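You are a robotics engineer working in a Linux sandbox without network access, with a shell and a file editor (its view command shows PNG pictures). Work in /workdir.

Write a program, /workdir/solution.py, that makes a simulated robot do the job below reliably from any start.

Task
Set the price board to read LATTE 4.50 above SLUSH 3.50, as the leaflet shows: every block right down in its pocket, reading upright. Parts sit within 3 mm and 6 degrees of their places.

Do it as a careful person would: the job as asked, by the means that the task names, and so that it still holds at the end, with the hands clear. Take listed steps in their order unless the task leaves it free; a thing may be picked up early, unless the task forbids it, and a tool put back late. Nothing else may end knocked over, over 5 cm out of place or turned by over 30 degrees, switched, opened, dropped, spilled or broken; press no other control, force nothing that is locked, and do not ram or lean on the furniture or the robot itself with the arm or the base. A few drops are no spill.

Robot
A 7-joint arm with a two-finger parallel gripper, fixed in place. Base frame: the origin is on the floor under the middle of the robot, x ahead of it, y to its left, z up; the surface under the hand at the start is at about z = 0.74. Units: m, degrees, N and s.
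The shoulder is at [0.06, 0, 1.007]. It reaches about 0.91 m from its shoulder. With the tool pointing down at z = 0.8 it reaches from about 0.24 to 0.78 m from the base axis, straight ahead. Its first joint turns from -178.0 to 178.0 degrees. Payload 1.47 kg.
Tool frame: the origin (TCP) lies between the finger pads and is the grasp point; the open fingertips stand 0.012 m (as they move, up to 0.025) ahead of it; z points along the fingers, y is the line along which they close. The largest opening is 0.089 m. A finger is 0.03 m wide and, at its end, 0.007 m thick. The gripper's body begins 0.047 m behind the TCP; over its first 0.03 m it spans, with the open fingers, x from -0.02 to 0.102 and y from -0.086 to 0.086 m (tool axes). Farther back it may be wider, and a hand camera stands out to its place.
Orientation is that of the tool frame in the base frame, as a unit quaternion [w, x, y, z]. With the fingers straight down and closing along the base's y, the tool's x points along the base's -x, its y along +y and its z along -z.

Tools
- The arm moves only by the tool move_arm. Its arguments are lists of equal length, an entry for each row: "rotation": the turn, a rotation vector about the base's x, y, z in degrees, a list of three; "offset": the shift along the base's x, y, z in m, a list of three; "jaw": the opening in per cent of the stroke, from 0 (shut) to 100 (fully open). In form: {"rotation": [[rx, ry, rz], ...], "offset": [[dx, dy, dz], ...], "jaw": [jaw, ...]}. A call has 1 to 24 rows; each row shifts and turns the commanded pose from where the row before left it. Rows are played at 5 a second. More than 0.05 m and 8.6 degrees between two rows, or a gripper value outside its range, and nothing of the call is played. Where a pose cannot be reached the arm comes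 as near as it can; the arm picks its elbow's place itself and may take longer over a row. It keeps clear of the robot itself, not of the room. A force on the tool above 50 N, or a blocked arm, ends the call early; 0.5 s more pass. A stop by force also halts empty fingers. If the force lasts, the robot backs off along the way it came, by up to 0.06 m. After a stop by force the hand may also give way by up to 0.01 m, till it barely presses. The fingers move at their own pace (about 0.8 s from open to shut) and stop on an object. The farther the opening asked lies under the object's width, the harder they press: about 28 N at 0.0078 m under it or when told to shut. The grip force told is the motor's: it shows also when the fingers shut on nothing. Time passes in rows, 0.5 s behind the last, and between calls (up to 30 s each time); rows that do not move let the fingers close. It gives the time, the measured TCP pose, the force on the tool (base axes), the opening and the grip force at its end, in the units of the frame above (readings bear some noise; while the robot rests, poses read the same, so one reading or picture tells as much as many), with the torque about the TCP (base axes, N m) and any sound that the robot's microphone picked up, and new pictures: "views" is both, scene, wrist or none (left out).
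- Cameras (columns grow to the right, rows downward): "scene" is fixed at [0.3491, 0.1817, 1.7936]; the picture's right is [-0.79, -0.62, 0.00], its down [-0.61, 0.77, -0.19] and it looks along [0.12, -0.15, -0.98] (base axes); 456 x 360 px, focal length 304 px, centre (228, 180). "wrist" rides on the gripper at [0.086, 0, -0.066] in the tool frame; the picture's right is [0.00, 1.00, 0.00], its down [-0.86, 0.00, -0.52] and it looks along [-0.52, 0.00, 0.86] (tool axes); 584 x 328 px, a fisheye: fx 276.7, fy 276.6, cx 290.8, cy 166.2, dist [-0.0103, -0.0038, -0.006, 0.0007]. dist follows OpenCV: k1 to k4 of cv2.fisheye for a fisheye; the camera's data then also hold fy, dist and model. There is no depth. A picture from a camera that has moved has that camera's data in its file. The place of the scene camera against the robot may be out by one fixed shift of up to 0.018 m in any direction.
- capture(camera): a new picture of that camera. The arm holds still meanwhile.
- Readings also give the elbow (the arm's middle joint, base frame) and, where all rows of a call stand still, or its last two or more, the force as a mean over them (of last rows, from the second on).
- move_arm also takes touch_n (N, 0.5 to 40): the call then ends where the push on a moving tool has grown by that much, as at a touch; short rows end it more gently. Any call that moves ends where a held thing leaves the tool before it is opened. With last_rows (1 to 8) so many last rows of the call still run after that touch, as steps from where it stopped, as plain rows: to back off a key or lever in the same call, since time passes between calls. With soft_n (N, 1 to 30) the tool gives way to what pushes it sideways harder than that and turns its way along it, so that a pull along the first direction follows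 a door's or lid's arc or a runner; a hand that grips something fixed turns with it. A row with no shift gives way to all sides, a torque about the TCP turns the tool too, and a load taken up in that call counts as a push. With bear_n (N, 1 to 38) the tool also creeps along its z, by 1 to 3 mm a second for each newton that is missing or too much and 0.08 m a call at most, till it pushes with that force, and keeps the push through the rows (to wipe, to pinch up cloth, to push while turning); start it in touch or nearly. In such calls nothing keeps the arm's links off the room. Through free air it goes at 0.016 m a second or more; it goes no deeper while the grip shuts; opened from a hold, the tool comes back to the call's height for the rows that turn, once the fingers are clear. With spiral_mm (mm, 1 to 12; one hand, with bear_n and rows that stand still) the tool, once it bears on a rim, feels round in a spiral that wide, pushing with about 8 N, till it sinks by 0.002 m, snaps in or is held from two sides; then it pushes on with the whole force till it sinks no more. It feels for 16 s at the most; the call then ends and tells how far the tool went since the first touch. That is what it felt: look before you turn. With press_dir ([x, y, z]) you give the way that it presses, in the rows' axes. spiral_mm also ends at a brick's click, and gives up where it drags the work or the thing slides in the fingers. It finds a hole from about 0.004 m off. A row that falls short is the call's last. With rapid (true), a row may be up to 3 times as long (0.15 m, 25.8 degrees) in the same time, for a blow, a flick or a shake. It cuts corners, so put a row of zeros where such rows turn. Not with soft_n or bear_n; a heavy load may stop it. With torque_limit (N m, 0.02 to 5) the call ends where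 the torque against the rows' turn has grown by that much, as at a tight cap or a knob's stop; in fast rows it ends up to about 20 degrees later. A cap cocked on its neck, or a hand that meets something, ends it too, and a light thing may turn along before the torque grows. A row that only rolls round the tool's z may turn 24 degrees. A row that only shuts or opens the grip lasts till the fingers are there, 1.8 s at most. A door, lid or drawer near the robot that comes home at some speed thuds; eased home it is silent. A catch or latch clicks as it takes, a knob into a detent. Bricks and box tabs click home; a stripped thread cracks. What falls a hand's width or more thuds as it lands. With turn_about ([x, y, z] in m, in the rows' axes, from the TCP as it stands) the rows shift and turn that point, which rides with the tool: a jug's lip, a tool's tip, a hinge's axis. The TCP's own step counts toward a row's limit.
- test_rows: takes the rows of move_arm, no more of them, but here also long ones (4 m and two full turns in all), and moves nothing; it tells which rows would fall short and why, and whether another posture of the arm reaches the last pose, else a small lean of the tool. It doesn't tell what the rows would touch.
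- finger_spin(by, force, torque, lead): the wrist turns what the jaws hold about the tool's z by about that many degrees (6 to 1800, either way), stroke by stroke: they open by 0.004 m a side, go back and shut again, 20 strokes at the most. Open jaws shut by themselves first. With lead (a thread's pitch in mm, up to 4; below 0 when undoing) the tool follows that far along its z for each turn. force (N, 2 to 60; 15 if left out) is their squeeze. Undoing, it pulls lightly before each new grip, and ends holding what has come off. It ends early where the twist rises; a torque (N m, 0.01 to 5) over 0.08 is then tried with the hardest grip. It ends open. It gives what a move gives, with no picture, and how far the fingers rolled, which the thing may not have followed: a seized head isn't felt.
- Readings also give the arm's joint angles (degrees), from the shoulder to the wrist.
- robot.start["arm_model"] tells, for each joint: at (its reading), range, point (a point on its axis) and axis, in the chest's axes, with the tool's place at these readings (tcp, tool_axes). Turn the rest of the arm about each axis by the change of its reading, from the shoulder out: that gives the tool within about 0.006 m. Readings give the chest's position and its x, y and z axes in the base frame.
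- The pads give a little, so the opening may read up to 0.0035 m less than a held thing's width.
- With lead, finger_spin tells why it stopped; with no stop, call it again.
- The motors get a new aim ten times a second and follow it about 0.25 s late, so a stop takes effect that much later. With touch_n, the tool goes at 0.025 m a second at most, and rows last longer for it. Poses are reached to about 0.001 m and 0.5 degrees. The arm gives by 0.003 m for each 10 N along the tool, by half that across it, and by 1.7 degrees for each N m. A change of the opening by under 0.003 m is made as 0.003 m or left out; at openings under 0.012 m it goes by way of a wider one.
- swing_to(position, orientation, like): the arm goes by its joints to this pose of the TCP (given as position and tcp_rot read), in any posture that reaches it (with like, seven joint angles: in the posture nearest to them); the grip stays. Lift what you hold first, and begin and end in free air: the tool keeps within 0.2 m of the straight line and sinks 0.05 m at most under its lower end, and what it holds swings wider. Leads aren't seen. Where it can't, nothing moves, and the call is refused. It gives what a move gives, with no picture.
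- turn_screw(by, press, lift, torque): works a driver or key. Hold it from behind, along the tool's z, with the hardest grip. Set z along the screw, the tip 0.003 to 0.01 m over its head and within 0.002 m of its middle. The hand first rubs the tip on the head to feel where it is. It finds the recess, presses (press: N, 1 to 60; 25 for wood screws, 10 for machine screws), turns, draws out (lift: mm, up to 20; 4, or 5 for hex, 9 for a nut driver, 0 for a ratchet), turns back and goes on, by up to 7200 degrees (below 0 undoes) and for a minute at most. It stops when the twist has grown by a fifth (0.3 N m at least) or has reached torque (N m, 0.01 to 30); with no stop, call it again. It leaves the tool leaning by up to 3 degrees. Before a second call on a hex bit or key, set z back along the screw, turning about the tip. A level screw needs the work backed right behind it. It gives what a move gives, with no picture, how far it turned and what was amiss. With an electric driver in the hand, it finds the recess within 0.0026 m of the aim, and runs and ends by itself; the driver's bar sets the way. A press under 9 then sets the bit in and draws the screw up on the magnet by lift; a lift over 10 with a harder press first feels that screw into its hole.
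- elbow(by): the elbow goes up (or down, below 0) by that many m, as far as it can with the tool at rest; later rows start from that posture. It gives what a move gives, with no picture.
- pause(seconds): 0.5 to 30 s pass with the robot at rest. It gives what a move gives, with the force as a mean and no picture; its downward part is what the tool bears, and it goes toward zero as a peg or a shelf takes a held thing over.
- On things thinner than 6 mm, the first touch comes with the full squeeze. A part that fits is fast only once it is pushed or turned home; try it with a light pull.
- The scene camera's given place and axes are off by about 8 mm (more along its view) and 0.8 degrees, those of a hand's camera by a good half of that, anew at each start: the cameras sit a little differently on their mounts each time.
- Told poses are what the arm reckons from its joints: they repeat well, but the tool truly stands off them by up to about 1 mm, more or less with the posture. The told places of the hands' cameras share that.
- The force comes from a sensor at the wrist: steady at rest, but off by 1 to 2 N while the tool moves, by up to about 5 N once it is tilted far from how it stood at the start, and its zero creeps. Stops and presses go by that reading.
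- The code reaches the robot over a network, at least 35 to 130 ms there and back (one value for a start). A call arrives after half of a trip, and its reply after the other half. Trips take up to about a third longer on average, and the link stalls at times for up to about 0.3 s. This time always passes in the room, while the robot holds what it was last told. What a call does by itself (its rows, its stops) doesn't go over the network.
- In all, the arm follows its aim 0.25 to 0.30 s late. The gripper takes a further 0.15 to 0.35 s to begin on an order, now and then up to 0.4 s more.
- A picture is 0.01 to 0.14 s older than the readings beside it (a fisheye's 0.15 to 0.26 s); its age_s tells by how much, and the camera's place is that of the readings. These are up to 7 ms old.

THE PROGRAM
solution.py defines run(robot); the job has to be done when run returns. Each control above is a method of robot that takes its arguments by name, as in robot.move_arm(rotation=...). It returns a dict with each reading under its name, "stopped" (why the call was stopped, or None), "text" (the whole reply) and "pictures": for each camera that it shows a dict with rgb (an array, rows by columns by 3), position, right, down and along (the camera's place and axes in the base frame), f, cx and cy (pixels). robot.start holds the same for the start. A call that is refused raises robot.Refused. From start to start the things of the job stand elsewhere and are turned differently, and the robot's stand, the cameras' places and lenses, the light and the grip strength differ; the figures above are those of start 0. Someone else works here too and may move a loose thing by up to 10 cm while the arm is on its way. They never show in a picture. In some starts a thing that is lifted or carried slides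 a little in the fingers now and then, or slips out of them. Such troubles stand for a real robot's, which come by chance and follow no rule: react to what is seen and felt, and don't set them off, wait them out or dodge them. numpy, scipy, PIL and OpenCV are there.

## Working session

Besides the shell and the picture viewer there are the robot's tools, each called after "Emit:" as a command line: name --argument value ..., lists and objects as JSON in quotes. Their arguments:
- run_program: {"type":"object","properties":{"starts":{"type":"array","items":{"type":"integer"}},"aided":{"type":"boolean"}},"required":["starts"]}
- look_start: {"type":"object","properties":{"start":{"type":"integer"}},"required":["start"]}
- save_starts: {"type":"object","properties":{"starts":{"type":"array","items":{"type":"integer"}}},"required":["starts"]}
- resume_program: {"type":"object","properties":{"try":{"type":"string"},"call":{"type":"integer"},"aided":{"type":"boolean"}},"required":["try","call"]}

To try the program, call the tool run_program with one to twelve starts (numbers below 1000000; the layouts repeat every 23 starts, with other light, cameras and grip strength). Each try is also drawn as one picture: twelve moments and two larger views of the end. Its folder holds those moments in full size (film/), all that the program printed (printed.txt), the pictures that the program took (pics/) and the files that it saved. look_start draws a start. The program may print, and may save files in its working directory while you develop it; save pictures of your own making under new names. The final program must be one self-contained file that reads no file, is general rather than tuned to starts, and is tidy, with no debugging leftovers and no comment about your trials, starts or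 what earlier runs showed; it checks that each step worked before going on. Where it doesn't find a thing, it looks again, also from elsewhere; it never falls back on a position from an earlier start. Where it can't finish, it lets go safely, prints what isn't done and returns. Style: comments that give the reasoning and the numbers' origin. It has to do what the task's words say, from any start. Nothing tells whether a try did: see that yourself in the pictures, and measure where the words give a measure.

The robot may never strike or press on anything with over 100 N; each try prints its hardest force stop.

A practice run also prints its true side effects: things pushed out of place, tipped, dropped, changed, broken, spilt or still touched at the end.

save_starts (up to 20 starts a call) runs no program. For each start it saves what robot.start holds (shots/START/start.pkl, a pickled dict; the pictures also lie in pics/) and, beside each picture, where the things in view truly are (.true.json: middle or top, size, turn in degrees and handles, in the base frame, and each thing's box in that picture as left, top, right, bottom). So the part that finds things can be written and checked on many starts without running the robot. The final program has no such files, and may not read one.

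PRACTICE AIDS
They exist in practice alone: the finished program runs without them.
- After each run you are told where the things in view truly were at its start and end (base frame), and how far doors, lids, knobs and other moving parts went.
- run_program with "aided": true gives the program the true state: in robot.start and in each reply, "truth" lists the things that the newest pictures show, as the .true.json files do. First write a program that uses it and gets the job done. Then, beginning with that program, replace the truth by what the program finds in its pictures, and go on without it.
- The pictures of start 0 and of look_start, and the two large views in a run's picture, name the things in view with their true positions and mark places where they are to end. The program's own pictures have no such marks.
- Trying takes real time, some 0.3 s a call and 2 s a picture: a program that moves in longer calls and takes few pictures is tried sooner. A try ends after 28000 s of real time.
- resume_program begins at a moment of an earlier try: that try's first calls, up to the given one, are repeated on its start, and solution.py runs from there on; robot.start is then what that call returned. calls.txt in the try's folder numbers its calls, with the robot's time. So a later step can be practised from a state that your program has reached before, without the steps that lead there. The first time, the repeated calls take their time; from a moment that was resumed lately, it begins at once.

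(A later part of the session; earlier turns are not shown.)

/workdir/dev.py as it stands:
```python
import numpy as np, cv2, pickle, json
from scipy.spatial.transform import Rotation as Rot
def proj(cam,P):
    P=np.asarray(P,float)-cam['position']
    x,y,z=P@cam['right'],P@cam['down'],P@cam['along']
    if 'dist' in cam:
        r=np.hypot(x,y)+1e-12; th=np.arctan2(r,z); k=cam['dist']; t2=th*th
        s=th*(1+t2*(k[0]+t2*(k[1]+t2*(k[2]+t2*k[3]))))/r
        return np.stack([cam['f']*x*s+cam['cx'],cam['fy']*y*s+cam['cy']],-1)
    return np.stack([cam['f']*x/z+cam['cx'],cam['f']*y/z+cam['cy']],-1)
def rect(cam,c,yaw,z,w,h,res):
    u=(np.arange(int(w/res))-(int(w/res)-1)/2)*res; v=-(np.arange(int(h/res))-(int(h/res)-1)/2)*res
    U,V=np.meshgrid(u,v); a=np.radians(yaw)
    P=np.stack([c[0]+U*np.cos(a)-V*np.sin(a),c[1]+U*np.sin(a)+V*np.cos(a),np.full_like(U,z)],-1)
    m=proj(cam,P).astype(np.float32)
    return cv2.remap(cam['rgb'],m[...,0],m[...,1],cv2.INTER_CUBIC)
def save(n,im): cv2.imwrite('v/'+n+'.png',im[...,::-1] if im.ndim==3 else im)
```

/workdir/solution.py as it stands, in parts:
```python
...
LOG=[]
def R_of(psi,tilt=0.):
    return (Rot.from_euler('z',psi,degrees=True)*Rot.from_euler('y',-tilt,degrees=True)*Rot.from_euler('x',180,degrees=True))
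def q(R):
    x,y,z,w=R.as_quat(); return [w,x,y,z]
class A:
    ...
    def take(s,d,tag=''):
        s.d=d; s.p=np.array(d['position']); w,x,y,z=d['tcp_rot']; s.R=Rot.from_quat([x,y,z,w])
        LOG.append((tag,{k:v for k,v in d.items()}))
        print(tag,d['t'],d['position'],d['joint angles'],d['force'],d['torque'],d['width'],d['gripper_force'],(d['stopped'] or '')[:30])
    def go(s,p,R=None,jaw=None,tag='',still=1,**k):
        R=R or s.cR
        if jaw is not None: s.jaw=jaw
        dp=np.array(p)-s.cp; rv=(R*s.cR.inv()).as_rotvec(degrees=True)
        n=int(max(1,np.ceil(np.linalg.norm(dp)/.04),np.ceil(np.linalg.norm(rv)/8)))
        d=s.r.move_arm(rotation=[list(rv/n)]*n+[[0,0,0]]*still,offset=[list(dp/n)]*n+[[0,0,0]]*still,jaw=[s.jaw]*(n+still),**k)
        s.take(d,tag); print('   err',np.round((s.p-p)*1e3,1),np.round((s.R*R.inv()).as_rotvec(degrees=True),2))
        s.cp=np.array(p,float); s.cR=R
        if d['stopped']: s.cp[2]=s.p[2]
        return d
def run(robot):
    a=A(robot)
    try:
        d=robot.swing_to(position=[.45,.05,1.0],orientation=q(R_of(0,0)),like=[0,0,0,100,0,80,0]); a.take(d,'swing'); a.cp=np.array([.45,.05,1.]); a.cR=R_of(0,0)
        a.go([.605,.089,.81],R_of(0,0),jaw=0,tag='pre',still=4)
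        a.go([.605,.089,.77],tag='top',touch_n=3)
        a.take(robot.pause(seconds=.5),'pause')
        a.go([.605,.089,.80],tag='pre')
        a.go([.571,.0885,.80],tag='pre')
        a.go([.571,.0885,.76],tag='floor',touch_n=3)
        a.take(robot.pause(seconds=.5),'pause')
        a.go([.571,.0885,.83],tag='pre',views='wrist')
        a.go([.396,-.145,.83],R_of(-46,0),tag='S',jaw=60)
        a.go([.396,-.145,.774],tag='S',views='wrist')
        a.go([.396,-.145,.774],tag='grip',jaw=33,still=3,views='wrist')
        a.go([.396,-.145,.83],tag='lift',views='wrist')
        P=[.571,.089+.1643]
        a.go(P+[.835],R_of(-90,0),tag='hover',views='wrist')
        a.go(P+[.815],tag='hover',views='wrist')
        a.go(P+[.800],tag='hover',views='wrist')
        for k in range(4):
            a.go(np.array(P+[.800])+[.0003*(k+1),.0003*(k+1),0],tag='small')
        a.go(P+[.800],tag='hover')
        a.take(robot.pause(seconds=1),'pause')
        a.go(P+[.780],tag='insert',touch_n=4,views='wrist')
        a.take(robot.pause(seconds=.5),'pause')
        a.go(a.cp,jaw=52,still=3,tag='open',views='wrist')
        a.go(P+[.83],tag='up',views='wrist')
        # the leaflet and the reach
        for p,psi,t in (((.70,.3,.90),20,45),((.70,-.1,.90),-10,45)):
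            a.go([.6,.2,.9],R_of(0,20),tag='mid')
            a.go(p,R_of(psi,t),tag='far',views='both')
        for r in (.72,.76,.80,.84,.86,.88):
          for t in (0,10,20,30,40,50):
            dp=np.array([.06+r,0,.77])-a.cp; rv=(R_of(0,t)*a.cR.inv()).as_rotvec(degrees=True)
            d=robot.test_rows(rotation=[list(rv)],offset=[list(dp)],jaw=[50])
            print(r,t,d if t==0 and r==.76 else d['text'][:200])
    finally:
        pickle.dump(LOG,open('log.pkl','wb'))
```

View /workdir/v/a.png

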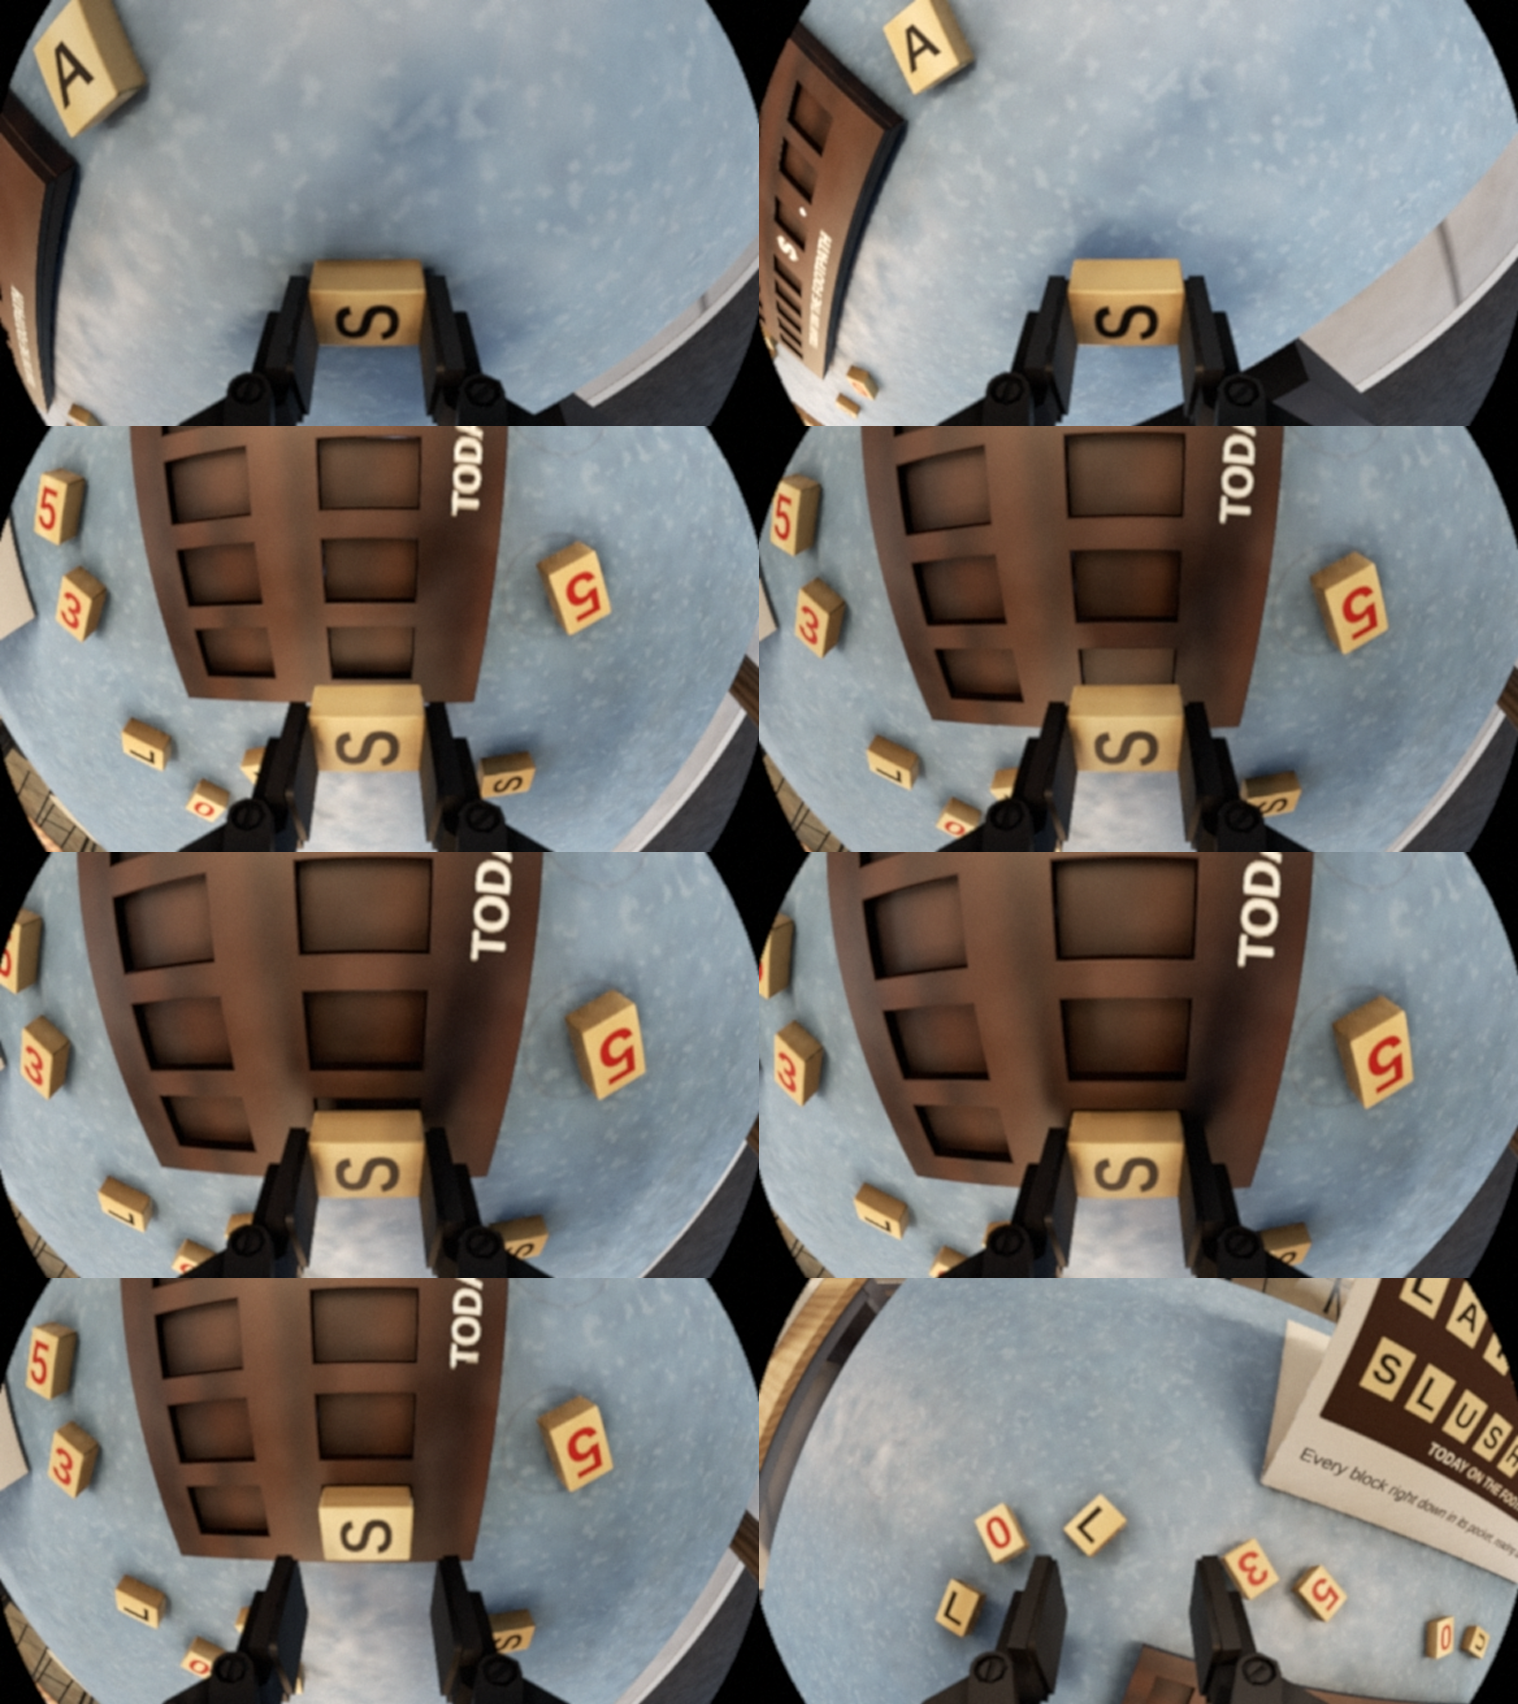

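```bash
cd /workdir; python3 -c "
from dev import *
L=pickle.load(open('runs/005_start0/log.pkl','rb'))
D=[d for t,d in L if 'wrist' in d.get('pictures',{})]
for i in (7,8,9,10): print(D[i]['position'],[x for x in D[i]['truth'] if abs(x['centre'][0]-.571)<.01])
g=lambda i:(255*(i/255.)**.6).astype(np.uint8)
ims=[g(cv2.resize(D[i]['pictures']['wrist']['rgb'][100:280,180:390],None,fx=4,fy=4,interpolation=cv2.INTER_CUBIC)) for i in (6,8,9,10)]
save('a',np.vstack([np.hstack(ims[r*2:r*2+2]) for r in range(2)]))
"
```

```text
[0.5701, 0.2533, 0.7999] [{'name': 'letter block', 'centre': [0.57, 0.254, 0.775], 'size': [0.028, 0.038, 0.018], 'yaw': -90.0, 'tilt': 0, 'foot_top_z': [0.766, 0.784]}]
[0.571, 0.253, 0.7941] [{'name': 'letter block', 'centre': [0.571, 0.253, 0.77], 'size': [0.028, 0.038, 0.018], 'yaw': -90.0, 'tilt': 0, 'foot_top_z': [0.76, 0.779]}]
[0.5702, 0.2533, 0.795] [{'name': 'letter block', 'centre': [0.571, 0.253, 0.77], 'size': [0.028, 0.038, 0.018], 'yaw': -90.0, 'tilt': 0, 'foot_top_z': [0.761, 0.779]}]
[0.5699, 0.2532, 0.8309] [{'name': 'letter block', 'centre': [0.571, 0.253, 0.77], 'size': [0.028, 0.038, 0.018], 'yaw': -90.0, 'tilt': 0, 'foot_top_z': [0.761, 0.779]}]
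```

View /workdir/v/a.png

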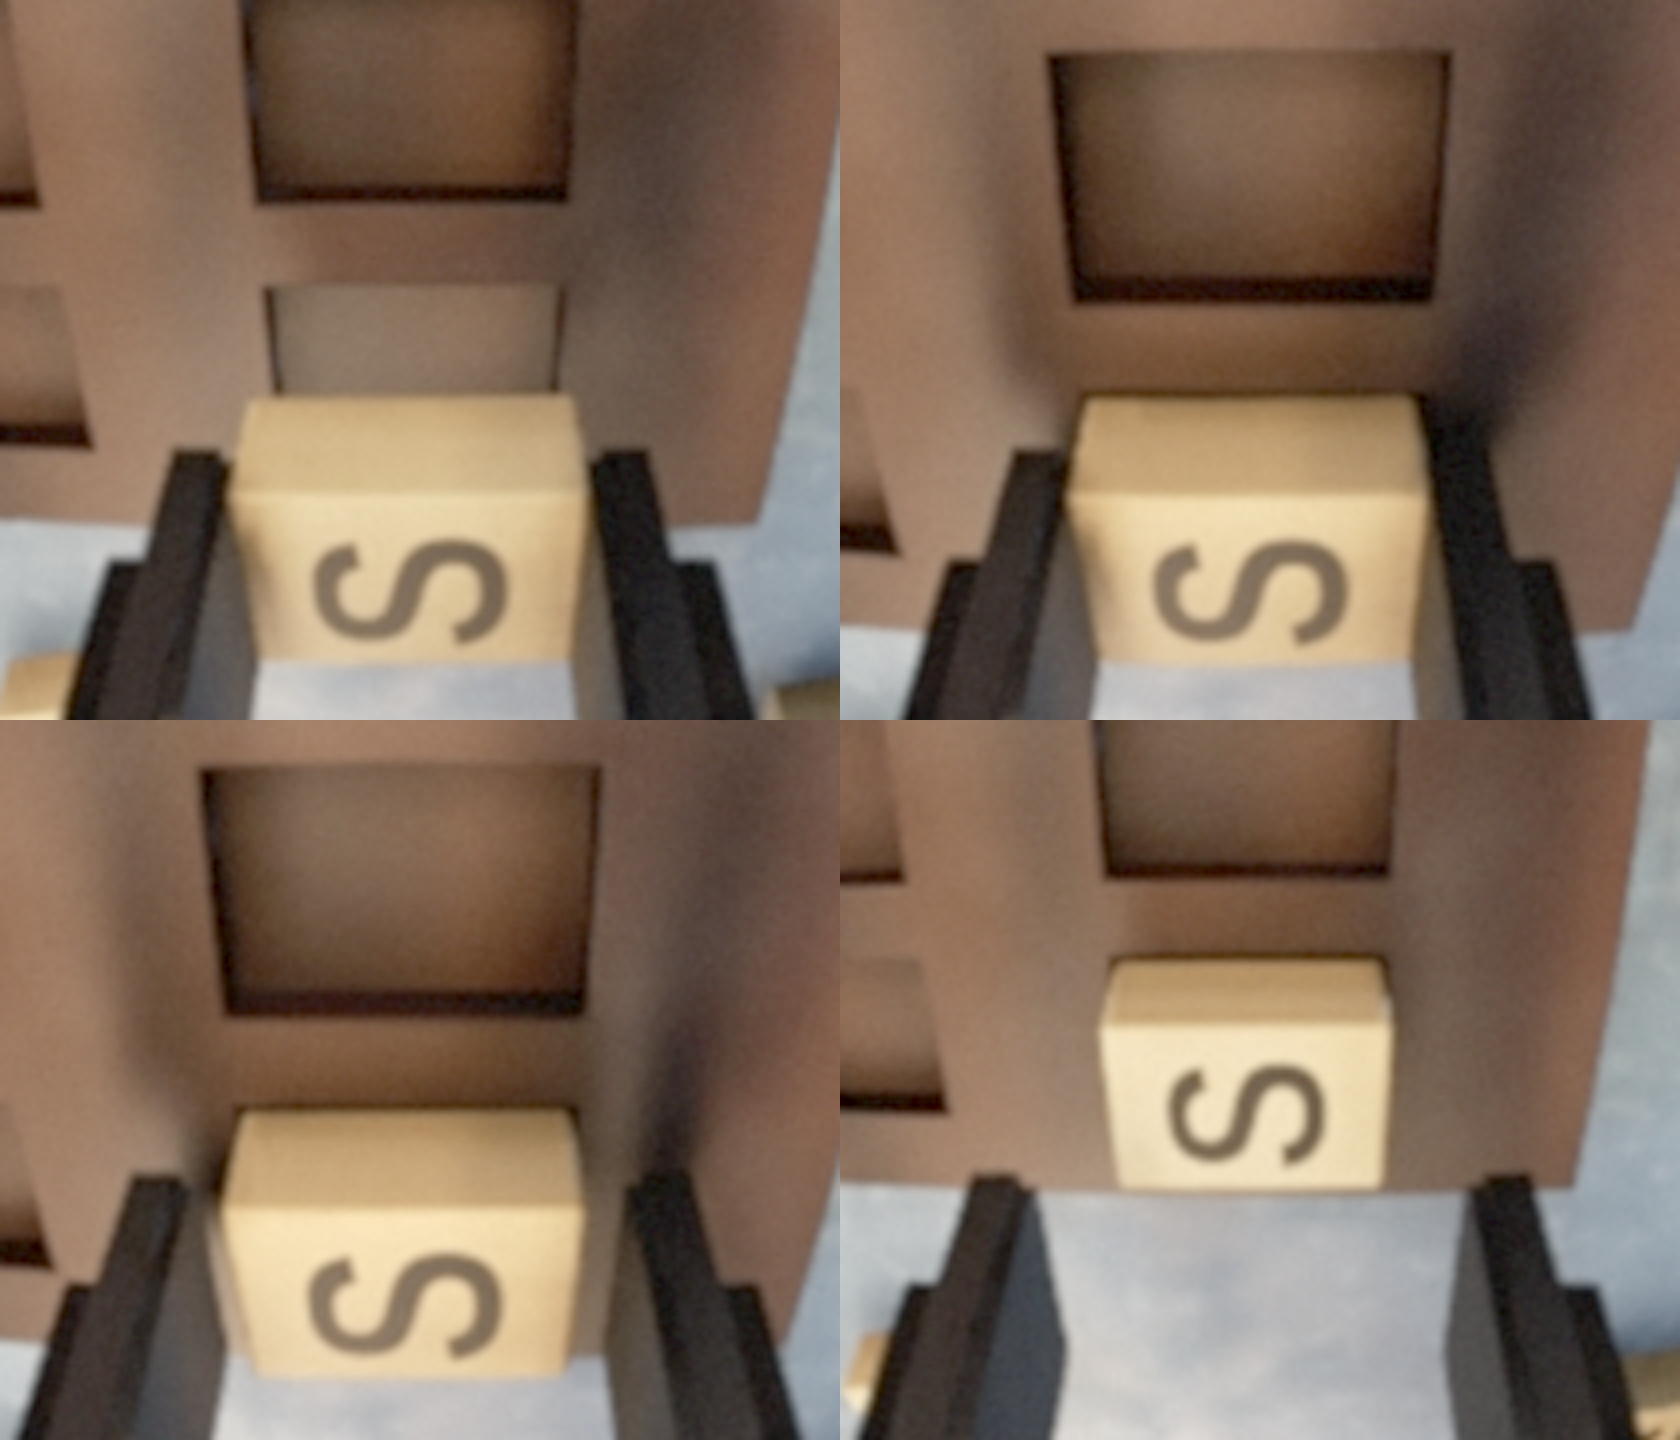

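```bash
cd /workdir; python3 - <<'EOF'
s=open('solution.py').read()
i=s.index('def run(robot)')
s=s[:i]+'''def run(robot):
    a=A(robot)
    def tr(P):
        d=robot.capture(camera='scene'); print('   truth',[(x['centre'],x['yaw'],x['tilt'],x['foot_top_z']) for x in d['truth'] if np.hypot(x['centre'][0]-P[0],x['centre'][1]-P[1])<.02 or 'board' in x['name']])
    def tw(d,P):
        print('   truth',[(x['centre'],x['yaw'],x['tilt'],x['foot_top_z']) for x in d['truth'] if np.hypot(x['centre'][0]-P[0],x['centre'][1]-P[1])<.02 or 'board' in x['name']])
    try:
        d=robot.swing_to(position=[.45,.05,1.0],orientation=q(R_of(0,0)),like=[0,0,0,100,0,80,0]); a.take(d,'swing'); a.cp=np.array([.45,.05,1.]); a.cR=R_of(0,0)
        a.go([.396,-.145,.83],R_of(-46,0),tag='S',jaw=60)
        a.go([.396,-.145,.774],tag='S')
        a.go([.396,-.145,.774],tag='grip',jaw=25,still=3)
        a.go([.396,-.145,.83],tag='lift')
        P=[.5715,.089+.1640]
        a.go(P+[.835],R_of(-90,0),tag='hover')
        a.go(P+[.800],tag='hover',views='wrist')
        for z in np.arange(.796,.779,-.0015):
            d=a.go(P+[z],tag='step%.4f'%z,still=3,views='wrist'); tw(d,P)
            if d['force'][2]>35: break
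        a.go(P+[a.p[2]+.001],tag='ease')
        a.go(a.cp,jaw=52,still=3,tag='open',views='wrist')
        a.go(P+[.82],tag='up',views='wrist')
        d=a.go(P+[.82],tag='shut',jaw=20,still=3,views='wrist'); tw(d,P)
        a.go(P+[.77],tag='touch',touch_n=3)
        z0=a.p[2]
        for z in np.arange(z0-.002,z0-.016,-.002):
            d=a.go(P+[z],tag='step%.4f'%z,still=3,views='wrist'); tw(d,P)
            if d['force'][2]>35: break
        d=a.go(P+[.84],tag='up',views='wrist',jaw=60); tw(d,P)
    finally:
        pickle.dump(LOG,open('log.pkl','wb'))
'''
open('solution.py','w').write(s)
EOF
```

```text
(no output)
```

Emit:
run_program --starts '[0]' --aided true

```text
start 0: the program ran to its end; ended at 51 s after 33 calls; force stops 0; side effects: none; picture: runs/006_start0/film.png
truly, at the start (base frame, m): price board middle [0.597, 0.089, 0.751], turned -90.0 degrees; letter block middle [0.747, 0.346, 0.749], turned -116.0 degrees; letter block middle [0.525, -0.15, 0.749], turned -114.0 degrees; letter block middle [0.728, -0.229, 0.749], turned 143.0 degrees; letter block middle [0.612, -0.257, 0.749], turned -86.0 degrees; letter block middle [0.64, 0.356, 0.749], turned -72.0 degrees; number block middle [0.595, -0.173, 0.749], turned -86.0 degrees; number block middle [0.752, 0.162, 0.749], turned 151.0 degrees; number block middle [0.715, 0.414, 0.749], turned 141.0 degrees; letter block middle [0.396, -0.145, 0.749], turned -46.0 degrees; letter block middle [0.646, 0.426, 0.749], turned -93.0 degrees; letter block middle [0.748, -0.078, 0.749], turned -11.0 degrees; letter block middle [0.475, 0.366, 0.749], turned -84.0 degrees; letter block middle [0.665, -0.162, 0.749], turned -138.0 degrees; number block middle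 [0.754, 0.226, 0.749], turned 140.0 degrees; number block middle [0.467, 0.221, 0.749], turned 32.0 degrees
truly, at the end (base frame, m): price board middle [0.598, 0.089, 0.751], turned -90.0 degrees; letter block middle [0.747, 0.346, 0.749], turned -116.0 degrees; letter block middle [0.525, -0.15, 0.749], turned -114.0 degrees; letter block middle [0.728, -0.229, 0.749], turned 143.0 degrees; letter block middle [0.612, -0.257, 0.749], turned -86.0 degrees; letter block middle [0.64, 0.356, 0.749], turned -72.0 degrees; number block middle [0.595, -0.173, 0.749], turned -86.0 degrees; number block middle [0.752, 0.162, 0.749], turned 151.0 degrees; number block middle [0.715, 0.414, 0.749], turned 141.0 degrees; letter block middle [0.571, 0.253, 0.765], turned -90.0 degrees; letter block middle [0.646, 0.426, 0.749], turned -93.0 degrees; letter block middle [0.748, -0.078, 0.749], turned -11.0 degrees; letter block middle [0.475, 0.366, 0.749], turned -84.0 degrees; letter block middle [0.665, -0.162, 0.749], turned -138.0 degrees; number block middle [0.754, 0.226, 0.749], turned 140.0 degrees; number block middle [0.467, 0.221, 0.749], turned 32.0 degrees
19.6] [-0.4, -0.2, 2.5] [-0.01, 0.03, 0.0] 0.0179 0.2 
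   err [0.8 0.1 1.7] [ 0.24 -0.08 -0.  ]
   truth [([0.598, 0.089, 0.751], -90.0, 0, [0.74, 0.762]), ([0.572, 0.253, 0.768], -90.0, 0, [0.759, 0.778])]
step0.7987 40.8 [0.5723, 0.2532, 0.8023] [19.8, 31.0, 7.3, 103.3, -5.0, 45.9, 119.6] [-2.2, -1.2, 5.7] [-0.03, 0.08, 0.0] 0.0179 0.1 
   err [0.8 0.2 3.6] [ 0.24 -0.08 -0.  ]
   truth [([0.598, 0.089, 0.751], -90.0, 0, [0.74, 0.762]), ([0.572, 0.253, 0.768], -90.0, 0, [0.759, 0.778])]
step0.7967 42.2 [0.5724, 0.2532, 0.8022] [19.9, 31.1, 7.2, 103.2, -5.1, 45.9, 119.6] [-3.8, -1.9, 8.9] [-0.09, 0.13, 0.0] 0.0184 1.5 
   err [0.9 0.2 5.5] [ 0.08 -0.08 -0.  ]
   truth [([0.598, 0.089, 0.751], -90.0, 0, [0.74, 0.762]), ([0.572, 0.253, 0.768], -90.0, 0, [0.759, 0.777])]
step0.7947 43.6 [0.5728, 0.2534, 0.8014] [19.9, 31.2, 7.2, 103.3, -5.1, 45.6, 119.6] [-3.0, -1.3, 9.6] [-0.07, 0.12, -0.02] 0.0184 0.8 
   err [1.3 0.4 6.7] [ 0.16 -0.16 -0.  ]
   truth [([0.598, 0.089, 0.751], -90.0, 0, [0.74, 0.762]), ([0.572, 0.253, 0.768], -90.0, 1, [0.758, 0.777])]
step0.7927 45.0 [0.5731, 0.2535, 0.8009] [19.9, 31.3, 7.2, 103.2, -5.1, 45.6, 119.6] [-3.5, -1.8, 11.9] [-0.07, 0.16, -0.02] 0.0184 1.5 
   err [1.6 0.5 8.2] [ 0.16 -0.16 -0.  ]
   truth [([0.598, 0.089, 0.751], -90.0, 0, [0.74, 0.762]), ([0.572, 0.253, 0.767], -90.0, 1, [0.758, 0.776])]
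step0.7907 47.0 [0.5754, 0.2533, 0.799] [19.9, 31.5, 7.0, 103.2, -5.2, 44.9, 119.7] [0.1, -1.6, 10.2] [-0.02, -0.02, 0.01] 0.0179 0.1 
   err [3.9 0.3 8.3] [ 0.24 -0.57 -0.16]
   truth [([0.598, 0.089, 0.751], -90.0, 0, [0.74, 0.762]), ([0.571, 0.253, 0.766], -90.0, 1, [0.756, 0.775])]
step0.7887 48.4 [0.5757, 0.2533, 0.7987] [20.0, 31.6, 7.0, 103.1, -5.2, 44.9, 119.7] [-0.7, -2.3, 13.5] [-0.06, 0.06, 0.0] 0.0179 0.5 
   err [ 4.2  0.3 10. ] [ 0.24 -0.57 -0.16]
   truth [([0.598, 0.089, 0.751], -90.0, 0, [0.74, 0.762]), ([0.571, 0.253, 0.765], -90.0, 2, [0.756, 0.775])]
step0.7867 49.8 [0.5757, 0.2534, 0.798] [20.0, 31.8, 7.0, 102.9, -5.2, 45.0, 119.7] [-1.3, -2.6, 14.6] [-0.09, 0.13, 0.01] 0.0179 0.2 
   err [ 4.2  0.4 11.3] [ 0.32 -0.49 -0.16]
   truth [([0.598, 0.089, 0.751], -90.0, 0, [0.74, 0.762]), ([0.571, 0.253, 0.765], -90.0, 2, [0.755, 0.774])]
up 51.0 [0.5719, 0.2532, 0.8408] [20.1, 27.2, 7.1, 102.1, -4.3, 50.8, 119.3] [0.4, 0.1, -0.1] [-0.01, 0.05, 0.0] 0.0531 0.1 
   err [0.4 0.2 0.8] [-0.08 -0.08 -0.16]
   truth [([0.598, 0.089, 0.751], -90.0, 0, [0.74, 0.762]), ([0.571, 0.253, 0.765], -90.0, 2, [0.755, 0.774])]
```

```bash
cd /workdir; d=$(ls -d runs/*_start0 | tail -1); grep -v "   err" $d/printed.txt | sed -E 's/\[[-0-9.]+(, [-0-9.]+){6}\]//; s/\(\[0.597, 0.089, 0.751\], -90.0, 0, \[0.74, 0.762\]\), //' | cut -c1-200
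```

```text
 0.0 [0.4489, -0.1129, 1.0719]  [0.0, 0.0, 0.0] [0.0, 0.0, 0.0] 0.0888 0.0 
swing 3.2 [0.4502, 0.0494, 1.0]  [-0.1, -0.2, 0.0] [0.02, -0.02, 0.0] 0.0888 0.0 
S 5.4 [0.3958, -0.1454, 0.8301]  [-0.1, 0.0, -0.1] [0.0, -0.02, 0.01] 0.0528 0.1 
S 6.6 [0.3957, -0.1457, 0.7738]  [-0.1, 0.0, 0.0] [-0.01, -0.03, 0.0] 0.0528 0.1 
grip 8.6 [0.3957, -0.1457, 0.774]  [-0.2, 0.1, 0.1] [-0.01, -0.02, 0.01] 0.0381 27.5 
lift 9.8 [0.3961, -0.1457, 0.8305]  [0.0, -0.1, -0.2] [0.01, -0.01, 0.01] 0.0381 27.8 
hover 12.7 [0.572, 0.2535, 0.835]  [0.0, 0.1, 0.0] [-0.02, 0.0, 0.01] 0.0381 27.7 
hover 13.9 [0.5715, 0.2532, 0.8002]  [0.0, 0.0, -0.2] [-0.02, -0.01, 0.0] 0.0381 27.3 
step0.7960 15.2 [0.5719, 0.2531, 0.7965]  [0.0, 0.1, 0.0] [-0.01, 0.0, 0.0] 0.0381 28.1 
   truth [([0.572, 0.254, 0.772], -89.0, 0, [0.763, 0.781])]
step0.7945 16.6 [0.5721, 0.253, 0.7954]  [0.1, 0.0, -0.2] [0.0, 0.01, 0.0] 0.0381 27.6 
   truth [([0.572, 0.254, 0.771], -89.0, 0, [0.762, 0.78])]
step0.7930 18.0 [0.5722, 0.2532, 0.7954]  [-1.8, -0.8, 3.6] [-0.04, 0.01, -0.03] 0.0381 27.3 
   truth [([0.572, 0.254, 0.771], -89.0, 0, [0.761, 0.78])]
step0.7915 19.4 [0.5722, 0.2532, 0.7953]  [-2.8, -1.4, 5.4] [-0.04, 0.0, -0.05] 0.0381 27.4 
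   truth [([0.572, 0.254, 0.771], -89.0, 0, [0.761, 0.78])]
step0.7900 20.8 [0.5722, 0.2532, 0.7953]  [-4.5, -2.3, 8.9] [-0.07, 0.07, -0.03] 0.0381 27.7 
   truth [([0.572, 0.254, 0.771], -89.0, 0, [0.761, 0.78])]
step0.7885 22.2 [0.5722, 0.2532, 0.7953]  [-5.4, -2.7, 10.8] [-0.12, 0.08, -0.04] 0.0381 28.2 
   truth [([0.572, 0.254, 0.771], -89.0, 0, [0.761, 0.78])]
step0.7870 23.6 [0.5722, 0.2532, 0.7952]  [-7.1, -3.7, 14.2] [-0.14, 0.17, 0.0] 0.0381 28.1 
   truth [([0.572, 0.254, 0.77], -89.0, 0, [0.761, 0.78])]
step0.7855 25.0 [0.5722, 0.2532, 0.7951]  [-7.9, -4.2, 16.1] [-0.15, 0.2, 0.01] 0.0381 28.4 
   truth [([0.572, 0.254, 0.77], -89.0, 0, [0.761, 0.78])]
step0.7840 26.4 [0.5722, 0.2532, 0.795]  [-8.7, -4.6, 17.7] [-0.15, 0.26, 0.04] 0.0381 28.2 
   truth [([0.572, 0.254, 0.77], -89.0, 0, [0.761, 0.78])]
step0.7825 27.8 [0.5721, 0.2535, 0.7939]  [-9.9, -5.0, 19.9] [-0.09, 0.25, 0.06] 0.0381 27.2 
   truth [([0.572, 0.254, 0.77], -89.0, 1, [0.761, 0.78])]
step0.7810 29.2 [0.5721, 0.2537, 0.7931]  [-9.9, -5.1, 19.7] [-0.09, 0.26, 0.07] 0.0381 27.7 
   truth [([0.572, 0.254, 0.77], -89.0, 1, [0.761, 0.78])]
step0.7795 30.6 [0.572, 0.254, 0.7905]  [-8.7, -3.4, 18.9] [-0.05, 0.22, 0.13] 0.0381 27.4 
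   truth [([0.572, 0.254, 0.77], -90.0, 1, [0.761, 0.78])]
ease 31.6 [0.5712, 0.2527, 0.79]  [-0.3, 0.8, -3.4] [0.02, -0.01, 0.03] 0.0381 27.5 
open 33.4 [0.572, 0.2532, 0.7917]  [0.1, 0.0, 0.0] [0.0, 0.01, 0.0] 0.0461 0.1 
up 34.4 [0.5717, 0.2528, 0.8207]  [-0.2, 0.0, -0.1] [-0.01, -0.02, 0.0] 0.0461 0.1 
shut 36.4 [0.5718, 0.2528, 0.8207]  [-0.1, 0.1, -0.1] [-0.01, -0.01, 0.0] 0.0179 0.0 
   truth [([0.598, 0.089, 0.751], -90.0, 0, [0.74, 0.762]), ([0.572, 0.253, 0.77], -90.0, 0, [0.76, 0.779])]
touch 38.0 [0.5719, 0.253, 0.8027]  [-0.1, 0.0, 0.1] [0.0, -0.02, 0.0] 0.0179 0.0 stopped in row 1: the force on
step0.8007 39.4 [0.5723, 0.2531, 0.8024]  [-0.4, -0.2, 2.5] [-0.01, 0.03, 0.0] 0.0179 0.2 
   truth [([0.598, 0.089, 0.751], -90.0, 0, [0.74, 0.762]), ([0.572, 0.253, 0.768], -90.0, 0, [0.759, 0.778])]
step0.7987 40.8 [0.5723, 0.2532, 0.8023]  [-2.2, -1.2, 5.7] [-0.03, 0.08, 0.0] 0.0179 0.1 
   truth [([0.598, 0.089, 0.751], -90.0, 0, [0.74, 0.762]), ([0.572, 0.253, 0.768], -90.0, 0, [0.759, 0.778])]
step0.7967 42.2 [0.5724, 0.2532, 0.8022]  [-3.8, -1.9, 8.9] [-0.09, 0.13, 0.0] 0.0184 1.5 
   truth [([0.598, 0.089, 0.751], -90.0, 0, [0.74, 0.762]), ([0.572, 0.253, 0.768], -90.0, 0, [0.759, 0.777])]
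step0.7947 43.6 [0.5728, 0.2534, 0.8014]  [-3.0, -1.3, 9.6] [-0.07, 0.12, -0.02] 0.0184 0.8 
   truth [([0.598, 0.089, 0.751], -90.0, 0, [0.74, 0.762]), ([0.572, 0.253, 0.768], -90.0, 1, [0.758, 0.777])]
step0.7927 45.0 [0.5731, 0.2535, 0.8009]  [-3.5, -1.8, 11.9] [-0.07, 0.16, -0.02] 0.0184 1.5 
   truth [([0.598, 0.089, 0.751], -90.0, 0, [0.74, 0.762]), ([0.572, 0.253, 0.767], -90.0, 1, [0.758, 0.776])]
step0.7907 47.0 [0.5754, 0.2533, 0.799]  [0.1, -1.6, 10.2] [-0.02, -0.02, 0.01] 0.0179 0.1 
   truth [([0.598, 0.089, 0.751], -90.0, 0, [0.74, 0.762]), ([0.571, 0.253, 0.766], -90.0, 1, [0.756, 0.775])]
step0.7887 48.4 [0.5757, 0.2533, 0.7987]  [-0.7, -2.3, 13.5] [-0.06, 0.06, 0.0] 0.0179 0.5 
   truth [([0.598, 0.089, 0.751], -90.0, 0, [0.74, 0.762]), ([0.571, 0.253, 0.765], -90.0, 2, [0.756, 0.775])]
step0.7867 49.8 [0.5757, 0.2534, 0.798]  [-1.3, -2.6, 14.6] [-0.09, 0.13, 0.01] 0.0179 0.2 
   truth [([0.598, 0.089, 0.751], -90.0, 0, [0.74, 0.762]), ([0.571, 0.253, 0.765], -90.0, 2, [0.755, 0.774])]
up 51.0 [0.5719, 0.2532, 0.8408]  [0.4, 0.1, -0.1] [-0.01, 0.05, 0.0] 0.0531 0.1 
   truth [([0.598, 0.089, 0.751], -90.0, 0, [0.74, 0.762]), ([0.571, 0.253, 0.765], -90.0, 2, [0.755, 0.774])]
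```

```bash
cd /workdir; cat > feas.py <<'EOF'
import json,numpy as np
from scipy.spatial.transform import Rotation as Rot
def R_of(psi,tilt=0.):
    return (Rot.from_euler('z',psi,degrees=True)*Rot.from_euler('y',-tilt,degrees=True)*Rot.from_euler('x',180,degrees=True)).as_matrix()
S=np.array([.06,0,1.007])
def spare(p,R):
    w=p-.247*R[:,2]-S; a=w@R[:,2]; l=np.sqrt(w@w-a*a)
    return .649-np.hypot(a,l-.076)
for i in range(23):
    T={tuple(x['centre']):x for c in('scene','wrist') for x in json.load(open(f'shots/{i}/pics/000_{c}.true.json'))['things']}
    out=[]
    for c,x in T.items():
        if 'block' not in x['name']: continue
        c=np.array(c); r=np.hypot(c[0]-.06,c[1])
        if r<.71: continue
        best=[]
        for k in range(4):
            psi=x['yaw']+90*k
            for t in range(0,61,5):
                R=R_of(psi,t); low=.024*R[:,2]-.015*R[:,0]*min(1,t/20); p=np.r_[c[:2],.743]-low
                best.append((t,spare(p,R),k))
        ok=[b for b in best if b[1]>.01]
        out.append('%.2f:%s'%(r,min(ok)[0] if ok else 'NO(%.3f@%d)'%max((b[1],b[0]) for b in best)))
    print(i,len(T),sorted(out))
EOF
python3 feas.py
python3 - <<'EOF'
s=open('/workdir/solution.py').read()
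i=s.index('def run(robot)')
s=s[:i].replace("print(tag,","(tag,").replace("print('   err'","('   err'")+'''def run(robot):
    a=A(robot)
    try:
        d=robot.swing_to(position=[.45,.05,1.0],orientation=q(R_of(0,0)),like=[0,0,0,100,0,80,0]); a.take(d,'swing'); a.cp=np.array([.45,.05,1.]); a.cR=R_of(0,0)
        T={}
        for az in (-28,5,38):
            r=np.radians(az)
            d=a.go([.06+.55*np.cos(r),.55*np.sin(r),.97],R_of(az,30),tag='survey',views='wrist',jaw=100)
            T.update({tuple(x['centre']):x for x in d['truth']})
        b=[x for x in T.values() if 'board' in x['name']][0]; c=np.array(b['centre'][:2])
        for psi,t,off,z in ((0,30,(-.02,0),.88),(80,0,(0,0),.88),(0,0,(-.04,0),.86),(-80,0,(0,0),.88),(-80,25,(0,0),.85)):
            a.go([*(c+off),z],R_of(psi,t),tag='cal',views='wrist')
        a.go([*c,.86],R_of(0,0),tag='mid',jaw=60)
        B=sorted([x for x in T.values() if 'block' in x['name']],key=lambda x:np.arctan2(x['centre'][1],x['centre'][0]-.3))
        for x in B:
            p=np.array(x['centre'][:2]); r=np.hypot(p[0]-.06,p[1]); az=np.degrees(np.arctan2(p[1],p[0]-.06))
            if r<.70 and p[0]<.68:
                psi=az+(x['yaw']-az+90)%180-90
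                a.go([*p,.825],R_of(psi,0),tag='block',views='wrist')
            else:
                u=np.array([np.cos(np.radians(az)),np.sin(np.radians(az))])
                a.go([*(p-.065*u),.835],R_of(az,30),tag='far',views='wrist')
    finally:
        pickle.dump(LOG,open('log.pkl','wb'))
'''
open('/workdir/solution.py','w').write(s)
EOF
```

```text
0 16 ['0.71:0', '0.72:5', '0.73:5', '0.77:20', '0.77:20']
1 16 ['0.73:5', '0.75:15', '0.79:20', '0.83:40', '0.84:50']
2 16 ['0.71:0', '0.73:5']
3 16 ['0.73:5', '0.75:15', '0.82:35']
4 16 ['0.73:5', '0.74:10']
5 16 ['0.71:0', '0.74:10', '0.75:15', '0.81:30']
6 16 ['0.72:5', '0.73:5', '0.77:20', '0.79:25', '0.86:NO(-0.006@60)']
7 16 ['0.72:5', '0.73:5', '0.77:20']
8 16 ['0.72:5']
9 16 ['0.73:5', '0.78:20']
10 16 []
11 16 ['0.72:5', '0.77:20']
12 16 ['0.72:5', '0.74:10']
13 16 ['0.71:5', '0.75:15', '0.76:15', '0.85:50']
14 16 ['0.79:25']
15 16 ['0.75:10', '0.75:10', '0.83:35']
16 16 ['0.72:5', '0.73:5', '0.75:15', '0.75:15', '0.79:25', '0.80:35']
17 16 ['0.79:25']
18 16 ['0.71:0', '0.72:5', '0.75:10', '0.77:20', '0.84:35']
19 16 ['0.74:10', '0.76:20', '0.77:15']
20 16 ['0.71:0', '0.71:0', '0.75:15', '0.82:35', '0.83:55']
21 16 ['0.73:5', '0.76:15', '0.76:20']
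22 16 ['0.71:0']
```

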